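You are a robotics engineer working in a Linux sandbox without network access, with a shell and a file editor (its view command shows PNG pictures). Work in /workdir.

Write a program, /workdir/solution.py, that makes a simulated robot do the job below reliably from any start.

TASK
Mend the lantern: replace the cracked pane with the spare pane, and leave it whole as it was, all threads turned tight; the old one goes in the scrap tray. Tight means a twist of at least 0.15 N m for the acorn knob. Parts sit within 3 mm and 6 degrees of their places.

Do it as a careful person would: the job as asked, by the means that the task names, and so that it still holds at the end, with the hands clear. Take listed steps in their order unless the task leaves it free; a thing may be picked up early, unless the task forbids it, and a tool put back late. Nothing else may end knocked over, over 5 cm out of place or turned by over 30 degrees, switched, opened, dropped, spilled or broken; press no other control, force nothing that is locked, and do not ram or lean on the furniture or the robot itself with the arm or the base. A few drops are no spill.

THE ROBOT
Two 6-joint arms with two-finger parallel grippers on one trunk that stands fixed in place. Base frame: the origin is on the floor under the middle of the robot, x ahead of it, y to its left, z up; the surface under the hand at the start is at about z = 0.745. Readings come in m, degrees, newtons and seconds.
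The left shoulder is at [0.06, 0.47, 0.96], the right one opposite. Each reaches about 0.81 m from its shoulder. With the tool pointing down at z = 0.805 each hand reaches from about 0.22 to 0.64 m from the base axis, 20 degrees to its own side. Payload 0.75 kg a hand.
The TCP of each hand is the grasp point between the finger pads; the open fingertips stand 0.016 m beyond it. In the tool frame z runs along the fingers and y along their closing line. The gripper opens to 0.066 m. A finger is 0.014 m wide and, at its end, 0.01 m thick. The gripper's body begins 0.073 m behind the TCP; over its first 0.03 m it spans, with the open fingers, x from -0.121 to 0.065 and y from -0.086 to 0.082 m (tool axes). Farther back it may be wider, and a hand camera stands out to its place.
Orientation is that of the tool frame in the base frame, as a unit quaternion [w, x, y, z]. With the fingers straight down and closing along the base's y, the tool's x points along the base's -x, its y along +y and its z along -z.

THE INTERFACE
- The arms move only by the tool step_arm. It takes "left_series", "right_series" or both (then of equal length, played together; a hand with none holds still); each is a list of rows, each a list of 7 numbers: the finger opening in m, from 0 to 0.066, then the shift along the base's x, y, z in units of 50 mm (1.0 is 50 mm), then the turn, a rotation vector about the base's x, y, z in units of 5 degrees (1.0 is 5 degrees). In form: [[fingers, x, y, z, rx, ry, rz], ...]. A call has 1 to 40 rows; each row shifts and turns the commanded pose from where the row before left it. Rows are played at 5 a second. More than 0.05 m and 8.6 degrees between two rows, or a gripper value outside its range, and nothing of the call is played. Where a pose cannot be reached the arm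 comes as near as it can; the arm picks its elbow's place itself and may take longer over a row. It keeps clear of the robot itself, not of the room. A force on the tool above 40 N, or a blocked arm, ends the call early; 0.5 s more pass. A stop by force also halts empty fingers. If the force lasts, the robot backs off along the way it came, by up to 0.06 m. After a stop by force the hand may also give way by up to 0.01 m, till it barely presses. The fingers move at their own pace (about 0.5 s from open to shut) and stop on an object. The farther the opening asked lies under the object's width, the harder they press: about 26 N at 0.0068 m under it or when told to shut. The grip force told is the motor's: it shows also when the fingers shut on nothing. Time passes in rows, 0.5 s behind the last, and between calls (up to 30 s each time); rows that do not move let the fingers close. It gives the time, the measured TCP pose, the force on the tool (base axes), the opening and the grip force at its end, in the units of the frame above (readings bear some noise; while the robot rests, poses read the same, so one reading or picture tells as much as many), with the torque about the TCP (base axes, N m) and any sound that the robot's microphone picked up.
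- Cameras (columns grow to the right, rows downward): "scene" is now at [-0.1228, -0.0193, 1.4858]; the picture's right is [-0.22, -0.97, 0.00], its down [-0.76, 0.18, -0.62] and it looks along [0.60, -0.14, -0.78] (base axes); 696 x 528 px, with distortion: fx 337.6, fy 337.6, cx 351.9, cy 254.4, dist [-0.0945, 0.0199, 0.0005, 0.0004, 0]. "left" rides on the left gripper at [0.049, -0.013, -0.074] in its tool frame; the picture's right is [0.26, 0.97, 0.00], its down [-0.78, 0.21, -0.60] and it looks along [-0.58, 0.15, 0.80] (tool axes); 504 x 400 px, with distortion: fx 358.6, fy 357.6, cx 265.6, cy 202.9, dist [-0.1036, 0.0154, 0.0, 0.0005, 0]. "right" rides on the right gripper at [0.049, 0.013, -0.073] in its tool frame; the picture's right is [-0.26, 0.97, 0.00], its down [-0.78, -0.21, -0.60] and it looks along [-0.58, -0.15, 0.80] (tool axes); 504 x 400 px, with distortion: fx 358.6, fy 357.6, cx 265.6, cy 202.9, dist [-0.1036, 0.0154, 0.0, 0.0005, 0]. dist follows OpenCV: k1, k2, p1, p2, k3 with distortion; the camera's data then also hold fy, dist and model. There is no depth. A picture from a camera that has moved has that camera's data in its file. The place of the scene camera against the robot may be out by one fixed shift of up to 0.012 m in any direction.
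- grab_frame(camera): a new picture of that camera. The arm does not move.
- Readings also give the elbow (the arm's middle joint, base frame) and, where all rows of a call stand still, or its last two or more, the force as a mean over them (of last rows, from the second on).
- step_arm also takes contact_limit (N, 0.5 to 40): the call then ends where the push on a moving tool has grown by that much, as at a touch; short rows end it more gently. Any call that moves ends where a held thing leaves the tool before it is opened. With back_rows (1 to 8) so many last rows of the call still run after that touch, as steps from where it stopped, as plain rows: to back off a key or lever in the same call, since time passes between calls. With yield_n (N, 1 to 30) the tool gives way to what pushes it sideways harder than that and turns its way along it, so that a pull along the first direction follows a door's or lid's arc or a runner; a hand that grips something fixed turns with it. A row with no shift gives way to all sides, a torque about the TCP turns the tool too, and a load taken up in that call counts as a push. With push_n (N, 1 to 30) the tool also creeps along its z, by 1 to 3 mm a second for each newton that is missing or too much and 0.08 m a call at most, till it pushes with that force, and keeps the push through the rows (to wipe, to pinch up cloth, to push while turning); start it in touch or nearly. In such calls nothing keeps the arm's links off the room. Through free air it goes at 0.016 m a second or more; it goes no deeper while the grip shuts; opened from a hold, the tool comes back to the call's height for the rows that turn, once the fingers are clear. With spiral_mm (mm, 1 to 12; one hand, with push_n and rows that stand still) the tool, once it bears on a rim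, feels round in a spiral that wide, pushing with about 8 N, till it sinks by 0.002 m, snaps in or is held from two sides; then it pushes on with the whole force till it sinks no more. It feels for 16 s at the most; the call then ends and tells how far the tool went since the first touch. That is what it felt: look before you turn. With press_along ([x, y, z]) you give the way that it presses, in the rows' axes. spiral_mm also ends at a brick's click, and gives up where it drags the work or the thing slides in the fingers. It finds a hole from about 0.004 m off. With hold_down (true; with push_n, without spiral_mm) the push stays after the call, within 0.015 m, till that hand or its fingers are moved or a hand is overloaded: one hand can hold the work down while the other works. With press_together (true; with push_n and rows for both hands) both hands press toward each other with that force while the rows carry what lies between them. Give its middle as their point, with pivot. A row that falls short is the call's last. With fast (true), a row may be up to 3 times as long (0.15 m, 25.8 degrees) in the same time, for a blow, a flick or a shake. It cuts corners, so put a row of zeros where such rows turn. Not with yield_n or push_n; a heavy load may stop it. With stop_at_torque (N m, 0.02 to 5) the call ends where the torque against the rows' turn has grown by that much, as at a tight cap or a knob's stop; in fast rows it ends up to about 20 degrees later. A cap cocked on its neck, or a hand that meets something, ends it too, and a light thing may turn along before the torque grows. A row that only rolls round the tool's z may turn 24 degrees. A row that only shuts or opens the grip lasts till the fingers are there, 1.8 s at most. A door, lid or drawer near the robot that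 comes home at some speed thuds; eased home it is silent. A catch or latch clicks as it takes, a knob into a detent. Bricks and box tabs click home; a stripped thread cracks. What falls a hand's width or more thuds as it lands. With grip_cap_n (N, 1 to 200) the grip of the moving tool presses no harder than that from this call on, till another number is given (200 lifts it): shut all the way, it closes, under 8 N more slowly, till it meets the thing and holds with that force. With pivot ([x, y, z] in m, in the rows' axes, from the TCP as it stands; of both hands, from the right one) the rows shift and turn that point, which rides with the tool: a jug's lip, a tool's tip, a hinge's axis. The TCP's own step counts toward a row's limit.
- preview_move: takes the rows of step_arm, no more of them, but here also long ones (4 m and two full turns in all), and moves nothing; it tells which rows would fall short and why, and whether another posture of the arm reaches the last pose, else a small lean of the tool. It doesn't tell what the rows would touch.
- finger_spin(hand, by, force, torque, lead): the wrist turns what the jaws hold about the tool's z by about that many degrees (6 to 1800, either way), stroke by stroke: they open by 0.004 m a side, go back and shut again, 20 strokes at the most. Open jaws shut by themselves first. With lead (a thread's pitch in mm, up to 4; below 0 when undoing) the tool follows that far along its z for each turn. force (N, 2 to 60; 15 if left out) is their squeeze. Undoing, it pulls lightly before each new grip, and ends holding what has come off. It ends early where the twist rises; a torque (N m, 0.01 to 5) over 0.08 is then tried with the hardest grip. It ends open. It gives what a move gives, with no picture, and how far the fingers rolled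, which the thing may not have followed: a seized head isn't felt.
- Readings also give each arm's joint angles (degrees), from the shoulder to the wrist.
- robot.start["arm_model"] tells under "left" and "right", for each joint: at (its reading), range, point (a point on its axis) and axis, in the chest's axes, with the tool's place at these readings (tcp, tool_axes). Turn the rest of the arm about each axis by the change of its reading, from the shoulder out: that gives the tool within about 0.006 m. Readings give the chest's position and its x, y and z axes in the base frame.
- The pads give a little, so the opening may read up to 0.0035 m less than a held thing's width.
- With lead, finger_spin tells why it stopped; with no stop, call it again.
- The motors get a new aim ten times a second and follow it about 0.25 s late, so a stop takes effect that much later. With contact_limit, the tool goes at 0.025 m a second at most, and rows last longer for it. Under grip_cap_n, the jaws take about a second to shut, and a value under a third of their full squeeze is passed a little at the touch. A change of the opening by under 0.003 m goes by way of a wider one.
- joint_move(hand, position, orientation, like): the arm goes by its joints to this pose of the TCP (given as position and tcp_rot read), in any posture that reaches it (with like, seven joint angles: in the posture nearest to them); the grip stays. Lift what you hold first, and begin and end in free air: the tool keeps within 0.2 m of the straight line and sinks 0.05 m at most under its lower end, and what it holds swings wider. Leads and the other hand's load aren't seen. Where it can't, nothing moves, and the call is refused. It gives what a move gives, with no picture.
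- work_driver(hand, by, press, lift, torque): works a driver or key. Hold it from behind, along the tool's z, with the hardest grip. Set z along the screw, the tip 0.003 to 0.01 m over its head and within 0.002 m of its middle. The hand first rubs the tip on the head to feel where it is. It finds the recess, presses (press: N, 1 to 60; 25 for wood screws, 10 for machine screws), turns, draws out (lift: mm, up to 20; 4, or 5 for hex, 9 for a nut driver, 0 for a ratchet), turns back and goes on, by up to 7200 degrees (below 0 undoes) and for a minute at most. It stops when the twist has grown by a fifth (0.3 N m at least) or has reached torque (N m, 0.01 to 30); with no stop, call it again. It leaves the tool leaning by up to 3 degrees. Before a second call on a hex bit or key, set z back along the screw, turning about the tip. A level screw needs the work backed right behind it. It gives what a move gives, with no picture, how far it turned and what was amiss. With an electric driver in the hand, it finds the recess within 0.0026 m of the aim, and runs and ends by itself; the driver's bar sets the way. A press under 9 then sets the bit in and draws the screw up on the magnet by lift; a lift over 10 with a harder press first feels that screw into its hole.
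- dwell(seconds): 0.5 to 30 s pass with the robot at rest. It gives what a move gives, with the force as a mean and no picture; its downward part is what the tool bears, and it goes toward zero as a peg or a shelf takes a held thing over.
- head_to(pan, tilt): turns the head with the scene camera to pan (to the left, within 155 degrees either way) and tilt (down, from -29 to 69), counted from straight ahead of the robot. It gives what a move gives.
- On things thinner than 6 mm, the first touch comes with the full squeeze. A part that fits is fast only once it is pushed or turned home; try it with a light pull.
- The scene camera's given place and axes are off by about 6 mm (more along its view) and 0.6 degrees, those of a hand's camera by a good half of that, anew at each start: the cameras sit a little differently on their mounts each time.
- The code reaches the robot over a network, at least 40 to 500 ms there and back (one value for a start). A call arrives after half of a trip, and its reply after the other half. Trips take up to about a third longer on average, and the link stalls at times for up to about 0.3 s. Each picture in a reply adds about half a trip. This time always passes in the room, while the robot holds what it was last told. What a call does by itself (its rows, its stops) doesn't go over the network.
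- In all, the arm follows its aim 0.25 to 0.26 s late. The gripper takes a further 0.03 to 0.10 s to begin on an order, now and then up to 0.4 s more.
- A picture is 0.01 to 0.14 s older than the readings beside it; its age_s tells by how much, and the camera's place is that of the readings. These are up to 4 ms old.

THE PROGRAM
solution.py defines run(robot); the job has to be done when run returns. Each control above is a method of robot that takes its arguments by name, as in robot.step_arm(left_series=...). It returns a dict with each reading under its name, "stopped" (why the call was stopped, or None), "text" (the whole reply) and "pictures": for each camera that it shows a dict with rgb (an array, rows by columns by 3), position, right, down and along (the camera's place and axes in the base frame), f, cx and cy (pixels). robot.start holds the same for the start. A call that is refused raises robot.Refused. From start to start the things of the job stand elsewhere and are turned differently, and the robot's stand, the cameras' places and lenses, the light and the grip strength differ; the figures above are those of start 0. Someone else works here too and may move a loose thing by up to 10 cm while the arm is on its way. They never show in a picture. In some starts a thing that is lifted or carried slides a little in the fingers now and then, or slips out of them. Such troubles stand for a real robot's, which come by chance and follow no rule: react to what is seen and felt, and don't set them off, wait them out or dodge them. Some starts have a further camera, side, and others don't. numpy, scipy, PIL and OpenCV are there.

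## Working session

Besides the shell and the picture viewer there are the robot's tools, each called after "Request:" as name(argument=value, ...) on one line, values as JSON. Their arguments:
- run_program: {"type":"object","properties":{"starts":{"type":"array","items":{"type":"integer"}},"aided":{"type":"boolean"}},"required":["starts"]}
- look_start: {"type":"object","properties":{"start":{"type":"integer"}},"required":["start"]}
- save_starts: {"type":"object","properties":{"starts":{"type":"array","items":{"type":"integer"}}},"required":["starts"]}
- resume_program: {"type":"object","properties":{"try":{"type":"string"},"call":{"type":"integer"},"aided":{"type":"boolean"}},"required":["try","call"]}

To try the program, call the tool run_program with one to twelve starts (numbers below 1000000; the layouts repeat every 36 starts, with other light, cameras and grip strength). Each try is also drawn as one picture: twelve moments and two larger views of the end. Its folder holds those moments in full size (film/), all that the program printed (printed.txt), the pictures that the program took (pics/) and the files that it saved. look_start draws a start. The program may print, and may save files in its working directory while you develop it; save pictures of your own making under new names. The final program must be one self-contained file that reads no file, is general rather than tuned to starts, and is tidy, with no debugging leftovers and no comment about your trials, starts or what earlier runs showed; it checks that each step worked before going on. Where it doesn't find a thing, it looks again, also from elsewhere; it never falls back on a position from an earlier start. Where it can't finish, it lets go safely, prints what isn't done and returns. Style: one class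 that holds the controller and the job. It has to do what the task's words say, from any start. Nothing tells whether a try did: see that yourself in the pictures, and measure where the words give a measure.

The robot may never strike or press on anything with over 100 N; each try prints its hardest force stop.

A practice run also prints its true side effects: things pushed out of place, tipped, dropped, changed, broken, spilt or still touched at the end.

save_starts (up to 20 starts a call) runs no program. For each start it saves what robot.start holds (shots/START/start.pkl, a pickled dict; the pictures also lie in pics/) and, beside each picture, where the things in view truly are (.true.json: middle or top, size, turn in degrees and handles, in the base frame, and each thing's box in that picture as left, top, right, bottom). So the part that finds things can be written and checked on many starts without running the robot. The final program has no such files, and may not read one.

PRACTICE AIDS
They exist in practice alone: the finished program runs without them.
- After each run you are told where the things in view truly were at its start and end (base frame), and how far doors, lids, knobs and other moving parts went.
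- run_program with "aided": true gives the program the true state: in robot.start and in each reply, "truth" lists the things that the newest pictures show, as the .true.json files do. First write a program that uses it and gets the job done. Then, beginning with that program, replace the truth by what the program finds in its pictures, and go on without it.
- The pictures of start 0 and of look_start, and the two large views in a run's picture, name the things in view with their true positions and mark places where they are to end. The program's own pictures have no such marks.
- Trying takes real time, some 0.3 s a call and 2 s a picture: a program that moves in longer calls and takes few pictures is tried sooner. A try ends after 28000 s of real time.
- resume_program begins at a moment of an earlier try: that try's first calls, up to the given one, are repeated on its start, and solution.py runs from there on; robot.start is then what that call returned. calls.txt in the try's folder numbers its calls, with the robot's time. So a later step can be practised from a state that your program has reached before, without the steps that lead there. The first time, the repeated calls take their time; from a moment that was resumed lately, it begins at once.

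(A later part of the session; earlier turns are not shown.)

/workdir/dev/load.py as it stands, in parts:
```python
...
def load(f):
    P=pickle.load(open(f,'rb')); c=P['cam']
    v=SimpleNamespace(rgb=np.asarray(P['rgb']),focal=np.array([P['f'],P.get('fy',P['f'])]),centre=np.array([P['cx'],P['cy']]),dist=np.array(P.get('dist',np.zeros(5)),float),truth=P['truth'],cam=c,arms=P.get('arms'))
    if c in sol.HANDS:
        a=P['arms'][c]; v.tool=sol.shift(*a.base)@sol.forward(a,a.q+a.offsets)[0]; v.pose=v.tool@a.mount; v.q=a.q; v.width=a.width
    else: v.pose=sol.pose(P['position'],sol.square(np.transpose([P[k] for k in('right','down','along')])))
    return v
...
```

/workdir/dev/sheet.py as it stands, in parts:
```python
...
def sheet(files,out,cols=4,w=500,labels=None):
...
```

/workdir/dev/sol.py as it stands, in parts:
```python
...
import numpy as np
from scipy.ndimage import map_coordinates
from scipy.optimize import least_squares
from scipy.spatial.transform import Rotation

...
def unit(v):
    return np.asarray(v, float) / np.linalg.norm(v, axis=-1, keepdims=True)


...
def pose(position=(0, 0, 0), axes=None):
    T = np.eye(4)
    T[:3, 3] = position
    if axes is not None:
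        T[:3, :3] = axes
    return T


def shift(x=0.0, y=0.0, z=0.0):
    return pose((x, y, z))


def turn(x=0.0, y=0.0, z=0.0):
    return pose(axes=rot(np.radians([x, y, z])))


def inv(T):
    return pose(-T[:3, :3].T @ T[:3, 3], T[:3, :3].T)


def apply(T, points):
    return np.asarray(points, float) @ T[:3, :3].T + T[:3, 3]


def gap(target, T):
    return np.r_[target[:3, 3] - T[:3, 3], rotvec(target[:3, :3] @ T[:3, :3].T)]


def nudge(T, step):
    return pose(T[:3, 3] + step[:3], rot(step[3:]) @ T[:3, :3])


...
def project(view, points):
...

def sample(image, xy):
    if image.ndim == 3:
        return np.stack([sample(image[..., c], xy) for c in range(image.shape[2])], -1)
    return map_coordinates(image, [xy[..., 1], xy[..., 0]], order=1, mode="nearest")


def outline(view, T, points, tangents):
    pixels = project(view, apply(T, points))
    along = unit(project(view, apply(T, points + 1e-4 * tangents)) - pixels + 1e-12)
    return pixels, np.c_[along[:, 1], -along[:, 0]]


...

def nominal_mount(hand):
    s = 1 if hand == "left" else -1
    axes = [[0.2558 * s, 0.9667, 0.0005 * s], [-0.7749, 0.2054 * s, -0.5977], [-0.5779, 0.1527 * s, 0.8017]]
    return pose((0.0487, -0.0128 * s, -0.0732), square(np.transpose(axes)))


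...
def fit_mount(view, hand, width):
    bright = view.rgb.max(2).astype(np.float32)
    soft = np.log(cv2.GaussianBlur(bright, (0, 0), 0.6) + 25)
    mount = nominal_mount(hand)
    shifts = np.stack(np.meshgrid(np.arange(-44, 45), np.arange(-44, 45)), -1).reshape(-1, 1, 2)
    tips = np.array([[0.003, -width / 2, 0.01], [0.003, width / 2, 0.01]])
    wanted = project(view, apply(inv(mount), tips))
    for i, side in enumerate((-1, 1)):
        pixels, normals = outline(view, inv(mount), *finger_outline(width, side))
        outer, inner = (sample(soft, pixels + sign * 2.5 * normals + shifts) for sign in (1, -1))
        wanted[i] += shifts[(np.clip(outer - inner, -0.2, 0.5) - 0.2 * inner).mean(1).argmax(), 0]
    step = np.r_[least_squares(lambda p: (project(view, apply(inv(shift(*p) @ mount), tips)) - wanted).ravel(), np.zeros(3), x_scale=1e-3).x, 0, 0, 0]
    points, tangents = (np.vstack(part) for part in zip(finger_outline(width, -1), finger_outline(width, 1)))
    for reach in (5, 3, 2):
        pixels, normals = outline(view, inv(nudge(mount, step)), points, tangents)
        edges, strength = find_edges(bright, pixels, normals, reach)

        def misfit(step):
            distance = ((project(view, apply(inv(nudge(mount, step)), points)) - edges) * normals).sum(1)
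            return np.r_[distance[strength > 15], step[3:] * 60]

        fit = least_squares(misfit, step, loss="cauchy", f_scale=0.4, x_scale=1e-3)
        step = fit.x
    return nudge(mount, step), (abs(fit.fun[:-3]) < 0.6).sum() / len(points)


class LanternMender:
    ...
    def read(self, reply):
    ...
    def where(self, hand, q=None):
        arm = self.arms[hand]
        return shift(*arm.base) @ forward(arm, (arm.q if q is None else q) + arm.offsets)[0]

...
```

View /workdir/dev/a.png

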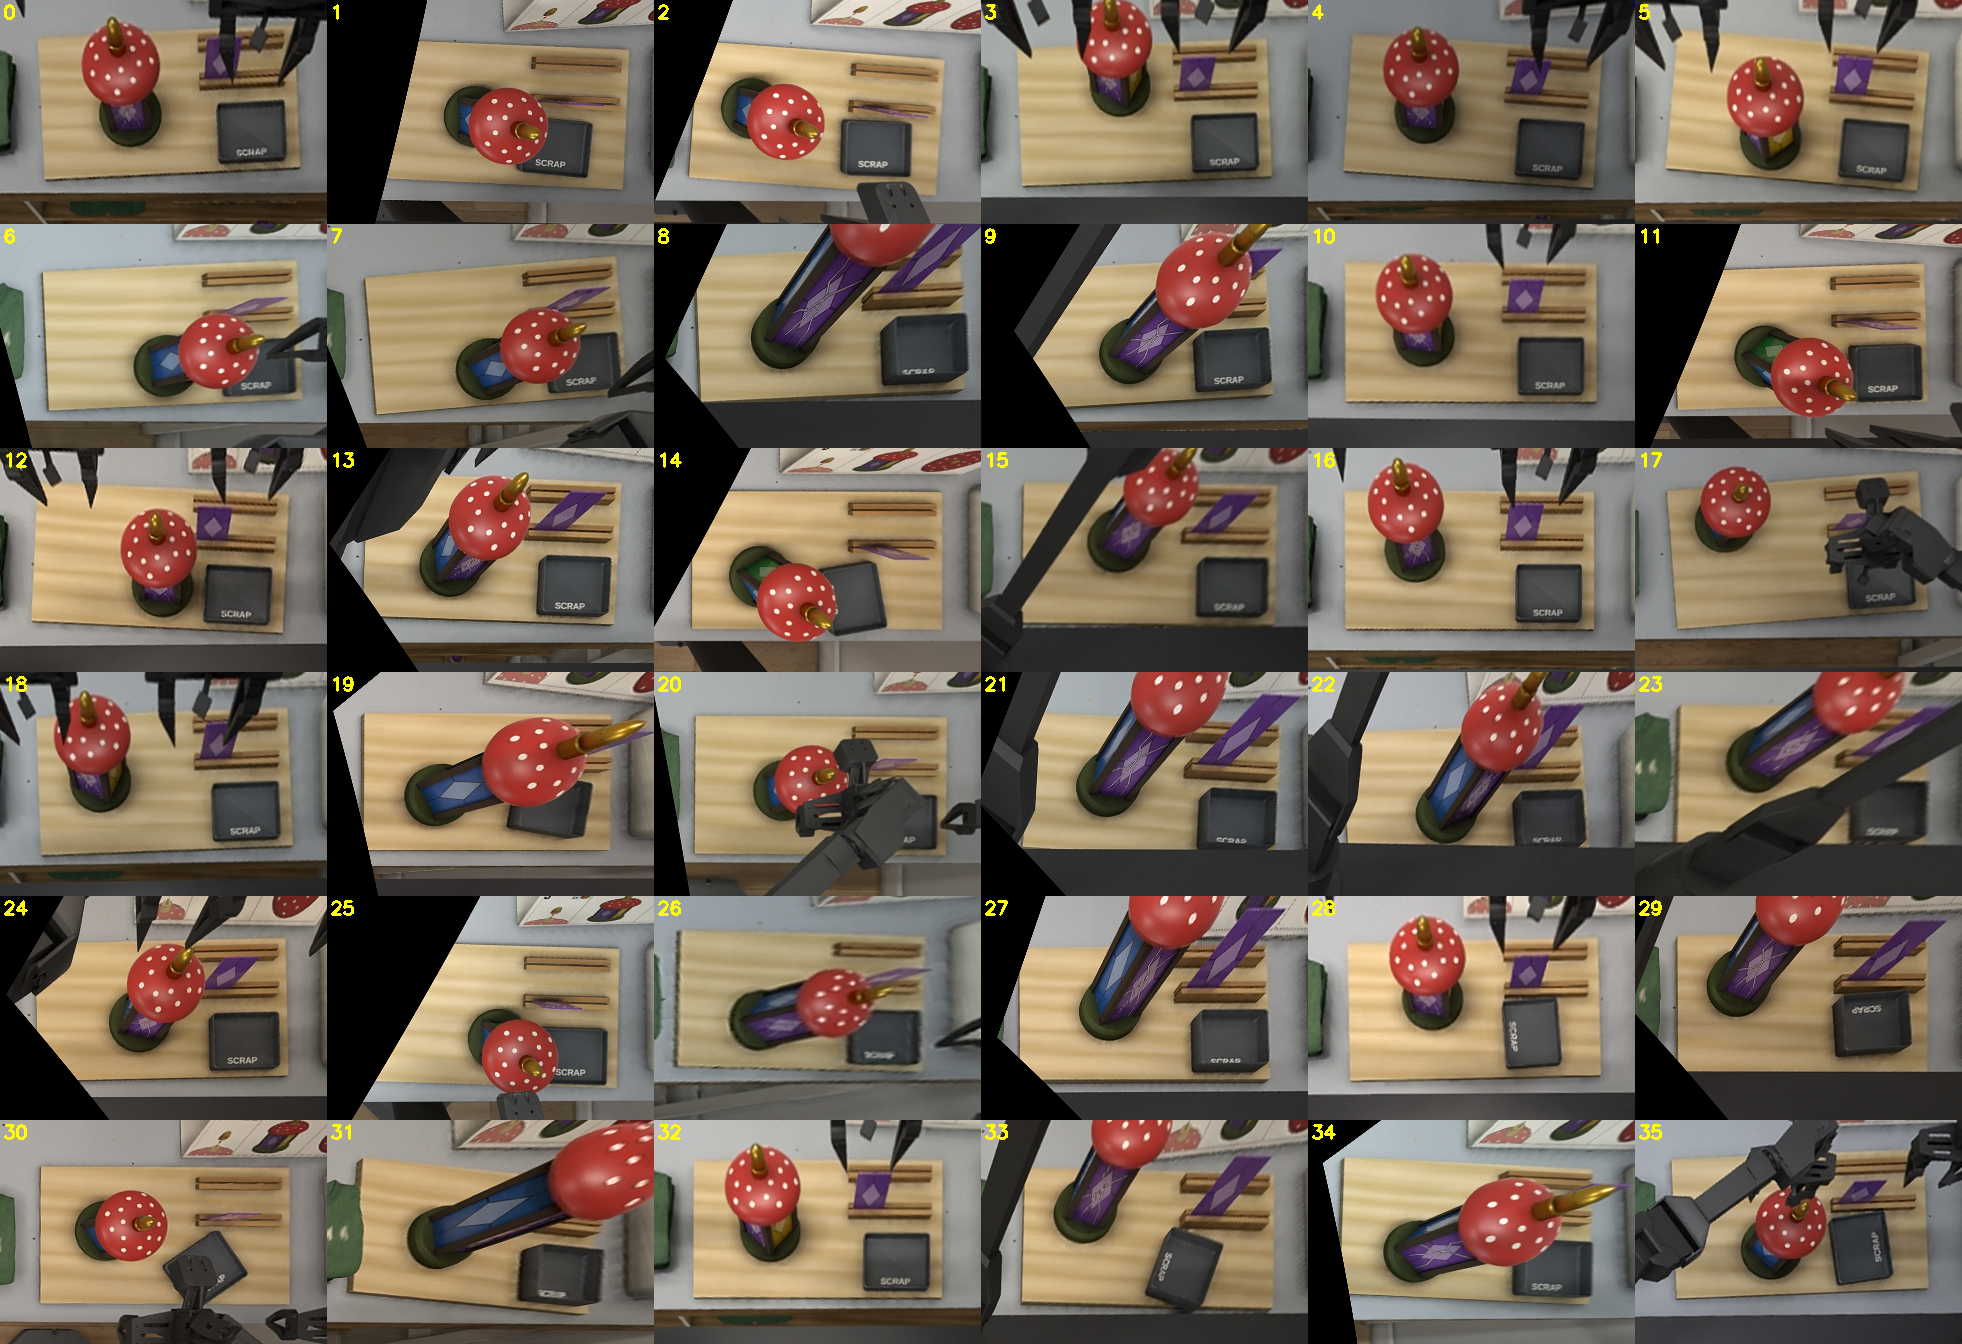

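```bash
cd /workdir; python3 - <<'E'
s=open('/workdir/dev/sol.py').read()
s=s.replace("from scipy.ndimage import map_coordinates\n","from scipy.ndimage import gaussian_filter1d\n").replace("from scipy.spatial.transform","from scipy.spatial import ConvexHull\nfrom scipy.spatial.transform")
i=s.index('def sample('); k=s.index('def outline(')
s=s[:i]+'''def sample(image, xy):
    return cv2.remap(image.astype(np.float32, copy=False), np.clip(xy, -1e4, 1e4).astype(np.float32), None, cv2.INTER_LINEAR, borderMode=cv2.BORDER_REPLICATE)


'''+s[k:]
k=s.index('def nominal_mount(')
s=s[:k]+'''def solid(points, colour, weight=1.0):
    points = np.array(points, float) / 1000
    return SimpleNamespace(points=points, planes=np.unique(ConvexHull(points).equations.round(7), axis=0), colour=np.array(colour), weight=weight)


def block(x, y, z, colour, weight=1.0):
    return solid(list(itertools.product(x, y, z)), colour, weight)


def lathe(profile, colour, weight=1.0):
    angles = np.radians(np.arange(0, 360, 10))
    return solid([(r * np.cos(a), r * np.sin(a), z) for r, z in profile for a in angles], colour, weight)


PURPLE, YELLOW, BLUE, GREEN = (0.5, 0.85, 0.35), (0.15, -1.3, 0.6), (-0.7, 0.5, 0.45), (-0.8, -0.5, 0.45)
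MOSS, BARK, BRASS, SLATE, WOOD = (-0.1, -0.35, 0.2), (0.13, -0.1, 0.17), (0.35, -1.2, 0.6), (-0.03, 0.04, 0.13), (0.17, -0.35, 0.16)
FRAME = [block(x, y, (14, 108), BARK) for x in ((-45.5, -32.3), (32.3, 45.5)) for y in ((-45.5, -32.3), (32.3, 45.5))]
FRAME += [block((37.3, 40.3), (-35, 35), (14, 106), YELLOW, 0.2), block((-40.3, -37.3), (-35, 35), (14, 106), BLUE, 0.2), block((-35, 35), (37.3, 40.3), (14, 106), GREEN, 0.2)]
FRAME += [lathe([(70, 0), (70, 14)], MOSS, 0.5), lathe([(3.5, 75), (3.5, 157), (2, 169)], BRASS, 0.3)]
PANE = [block((-35, 35), (-1.5, 1.5), (-46, 46), PURPLE)]
SLOT = shift(0, -0.0389, 0.06)
KNOB = [lathe([(11.5, 0), (13, 4), (12.5, 14), (11.5, 22), (8, 28), (2, 33)], BRASS)]
TRAY = [block((-75, 75), (-62.5, 62.5), (0, 18), SLATE)]


def likeness(rgb, colour):
    light = np.log(np.asarray(rgb, np.float32) + 10)
    return np.exp(-0.5 * ((light[..., 0] - light[..., 1] - colour[0]) ** 2 + (light[..., 2] - light[..., 1] - colour[1]) ** 2) / colour[2] ** 2)


def hidden(eye, points, body):
    height = body.planes[:, :3] @ eye + body.planes[:, 3]
    rate = (points - eye) @ body.planes[:, :3].T
    crossing = -height / np.where(abs(rate) < 1e-12, 1e-12, rate)
    enter, leave = np.where(rate < 0, crossing, 0).max(1), np.where(rate >= 0, crossing, 1).min(1)
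    return (np.minimum(leave, 1) - enter) * np.linalg.norm(points - eye, axis=1) > 0.0005


def silhouette(view, solids, T, blockers=()):
    seen = inv(view.pose) @ T
    found = []
    for body in solids:
        corners = apply(seen, body.points)
        flat = (corners[:, :2] / np.maximum(corners[:, 2:], 0.005)).astype(np.float32)
        loop = body.points[cv2.convexHull(flat, returnPoints=False).ravel()]
        sides = np.roll(loop, -1, 0) - loop
        ends = np.cumsum(np.linalg.norm(sides, axis=1))
        marks = np.arange(0.001, ends[-1], min(0.003, ends[-1] / 70))
        side = np.searchsorted(ends, marks)
        points = loop[side] + sides[side] - unit(sides[side]) * (ends[side] - marks)[:, None]
        found.append(np.c_[points, unit(sides[side]), np.tile([*body.colour, body.weight], (len(marks), 1))])
    found = np.vstack(found)
    local = apply(seen, found[:, :3])
    pixels = project(view, local)
    keep = (local[:, 2] > 0.5 * np.linalg.norm(local, axis=1)) & (pixels > 4).all(1) & (pixels < np.array(view.rgb.shape[1::-1]) - 5).all(1)
    for bodies, placed in ((solids, T), *blockers):
        for body in bodies:
            keep &= ~hidden(apply(inv(placed), view.pose[:3, 3]), apply(inv(placed) @ T, found[:, :3]), body)
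    return found[keep]


def scan_edges(view, solids, T, reach, blockers):
    found = silhouette(view, solids, T, blockers)
    if not len(found):
        return np.zeros((0, 6)), *np.zeros((2, 0, 4 * reach + 1)), np.zeros(0)
    seen = inv(view.pose) @ T
    pixels, normals = outline(view, seen, found[:, :3], found[:, 3:6])
    moved = [project(view, apply(seen @ nudge(np.eye(4), step), found[:, :3])) for step in 1e-5 * np.eye(6)]
    slopes = np.einsum("knj,nj->nk", np.array(moved) - pixels, normals) / 1e-5
    line = pixels[:, None] + normals[:, None] * np.arange(-reach - 2.5, reach + 2.6, 0.5)[None, :, None]
    colours = sum(sample(view.rgb, line + side * normals[:, None, ::-1] * [1, -1]) for side in (-1, 0, 1)) / 3
    rise = np.linalg.norm(colours[:, 7:-3] - colours[:, 3:-7], axis=2)
    contrast = rise / (np.linalg.norm(colours[:, 5:-5], axis=2) + 50)
    like = likeness(colours, found[:, 6:9].T[..., None])
    return slopes, rise, contrast / (contrast + 0.12) * np.sqrt(like[:, :-10]) * np.clip(0.3 + like[:, :-10] - like[:, 10:], 0, 1), found[:, 9]


def fit_solids(views, solids, guess, spread, blockers=(), search=True):
    spread = np.array(spread) * np.r_[[0.001] * 3, [np.pi / 180] * 3]
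    dice = np.random.default_rng(0)
    total = np.zeros(6)

    def scan(reach):
        T = guess @ nudge(np.eye(4), total)
        return [np.concatenate(part) for part in zip(*(scan_edges(view, solids, T, reach, blockers) for view in views))]

    for share in (1.0, 0.3) if search else ():
        slopes, _, merit, _ = scan(40)
        if len(slopes) < 10:
            return guess, 0.0
        best = np.zeros(6)
        for scale in share * np.array([1.2, 0.6, 0.3, 0.15]):
            smooth = gaussian_filter1d(merit, max(0.4 * scale * np.median(np.linalg.norm(slopes * spread, axis=1)), 0.7), axis=1)
            tries = best + scale * spread * np.r_[np.zeros((1, 6)), dice.normal(size=(1200, 6))]
            index = np.clip(np.rint(2 * slopes @ tries.T).astype(int) + 80, 0, 160)
            best = tries[(np.take_along_axis(smooth, index, 1).mean(0) - 0.002 * (((total + tries) / spread) ** 2).sum(1)).argmax()]
        total = total + best
    for reach in (4, 3, 3):
        slopes, rise, merit, weights = scan(reach)
        if len(slopes) < 10:
            return guess, 0.0
        steps = np.arange(-reach, reach + 0.1, 0.5)
        peak = (merit * rise * np.exp(-0.5 * (steps / reach) ** 2)).argmax(1)
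        near = abs(steps - steps[peak][:, None]) <= 1.5
        mass = np.clip(rise - 0.6 * (rise * near).max(1, keepdims=True), 1e-9, None) * near
        offsets, merit = mass @ steps / mass.sum(1), (merit * near).max(1)
        step = np.zeros(6)
        for softness in (2, 1, 0.7, 0.5, 0.5):
            trust = weights * np.clip(3 * merit - 0.3, 0, 1) / (1 + ((slopes @ step - offsets) / softness) ** 2)
            step = np.linalg.solve(slopes.T * trust @ slopes + np.diag(spread ** -2), slopes.T * trust @ offsets - total / spread ** 2)
        total = total + step
    return guess @ nudge(np.eye(4), total), np.mean((abs(slopes @ step - offsets) < 1.3) & (merit > 0.2))


'''+s[k:]
s=s.replace("sample(soft, pixels + sign * 2.5 * normals + shifts)","sample(soft, pixels + sign * 2.5 * normals + shifts)")
open('/workdir/dev/sol.py','w').write(s)
E
cat >> dev/load.py <<'E'
def draw(v,items,s=2,crop=True,gamma=0.7):
    im=cv2.resize((255*(v.rgb[...,::-1]/255.)**gamma).astype(np.uint8),None,fx=s,fy=s,interpolation=cv2.INTER_CUBIC); allp=[]
    for k,(solids,T) in enumerate(items):
        f=sol.silhouette(v,solids,T,items[:k]+items[k+1:])
        if not len(f): continue
        px=(sol.project(v,sol.apply(sol.inv(v.pose)@T,f[:,:3]))+0.5)*s-0.5; allp.append(px)
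        for p in px: cv2.circle(im,tuple(np.rint(p*8).astype(int)),6,[(0,255,255),(255,255,0),(0,0,255)][k%3],-1,cv2.LINE_AA,3)
    if crop and allp:
        p=np.vstack(allp); c=(p.min(0)+p.max(0))/2; h=max(p.max(0)-p.min(0))/2+15
        im=cv2.getRectSubPix(im,(int(2*h),int(2*h)),tuple(map(float,c)))
    return im
def show(e): return np.r_[e[:3]*1e3,np.degrees(e[3:])].round(2)
E
cat > dev/t9.py <<'E'
import sys; sys.path.insert(0,'/workdir/dev')
from sol import *; from load import *; from sheet import sheet; import time
L=pickle.load(open('runs/019_start1/state_open.pkl','rb'))[1]['L']; rng=np.random.default_rng(1); ims=[]
for f in('c186_left','c182_left','c184_left','c189_right','c191_right','c167_right'):
    v=load(f'runs/019_start1/{f}.pkl'); out=[]
    for k in range(5):
        G=L@shift(*rng.normal(size=3)*[.003,.003,.001])@turn(*rng.normal(size=3)*[.2,.2,3]); t0=time.time()
        T,q=fit_solids([v],FRAME,G,[3,3,1.5,.3,.3,3],[(PANE,G@SLOT)]); out.append(show(gap(T@shift(z=.1),L@shift(z=.1))))
    print(f,np.median(out,0),np.ptp(out,axis=0),round(q,2),round(time.time()-t0,2)); ims.append(draw(v,[(FRAME,T),(PANE,T@SLOT)],3))
sheet(ims,'dev/a.png',3,600)
E
python3 dev/t9.py
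```

```text
c186_left [-1.19  0.15 -0.58  0.35 -0.35 -0.05] [0.14 0.08 0.07 0.16 0.12 0.2 ] 0.69 0.24
c182_left [-1.74  0.28 -0.8   0.03 -0.03  0.05] [0.1  0.06 0.06 0.15 0.17 0.04] 0.77 0.22
c184_left [-1.8   0.87 -1.28  0.39 -0.14 -0.21] [0.23 0.01 0.13 0.08 0.25 0.04] 0.81 0.2
c189_right [-2.47  0.3  -0.69  0.18 -0.16  1.76] [0.08 0.12 0.17 0.14 0.05 0.02] 0.76 0.21
c191_right [-2.68  0.93 -0.71  0.1  -0.26  1.73] [0.17 0.06 0.2  0.14 0.27 0.1 ] 0.79 0.2
c167_right [-1.84  0.76 -1.89  0.15 -0.17  1.76] [0.57 0.62 0.82 0.38 0.33 0.04] 0.85 0.22
```

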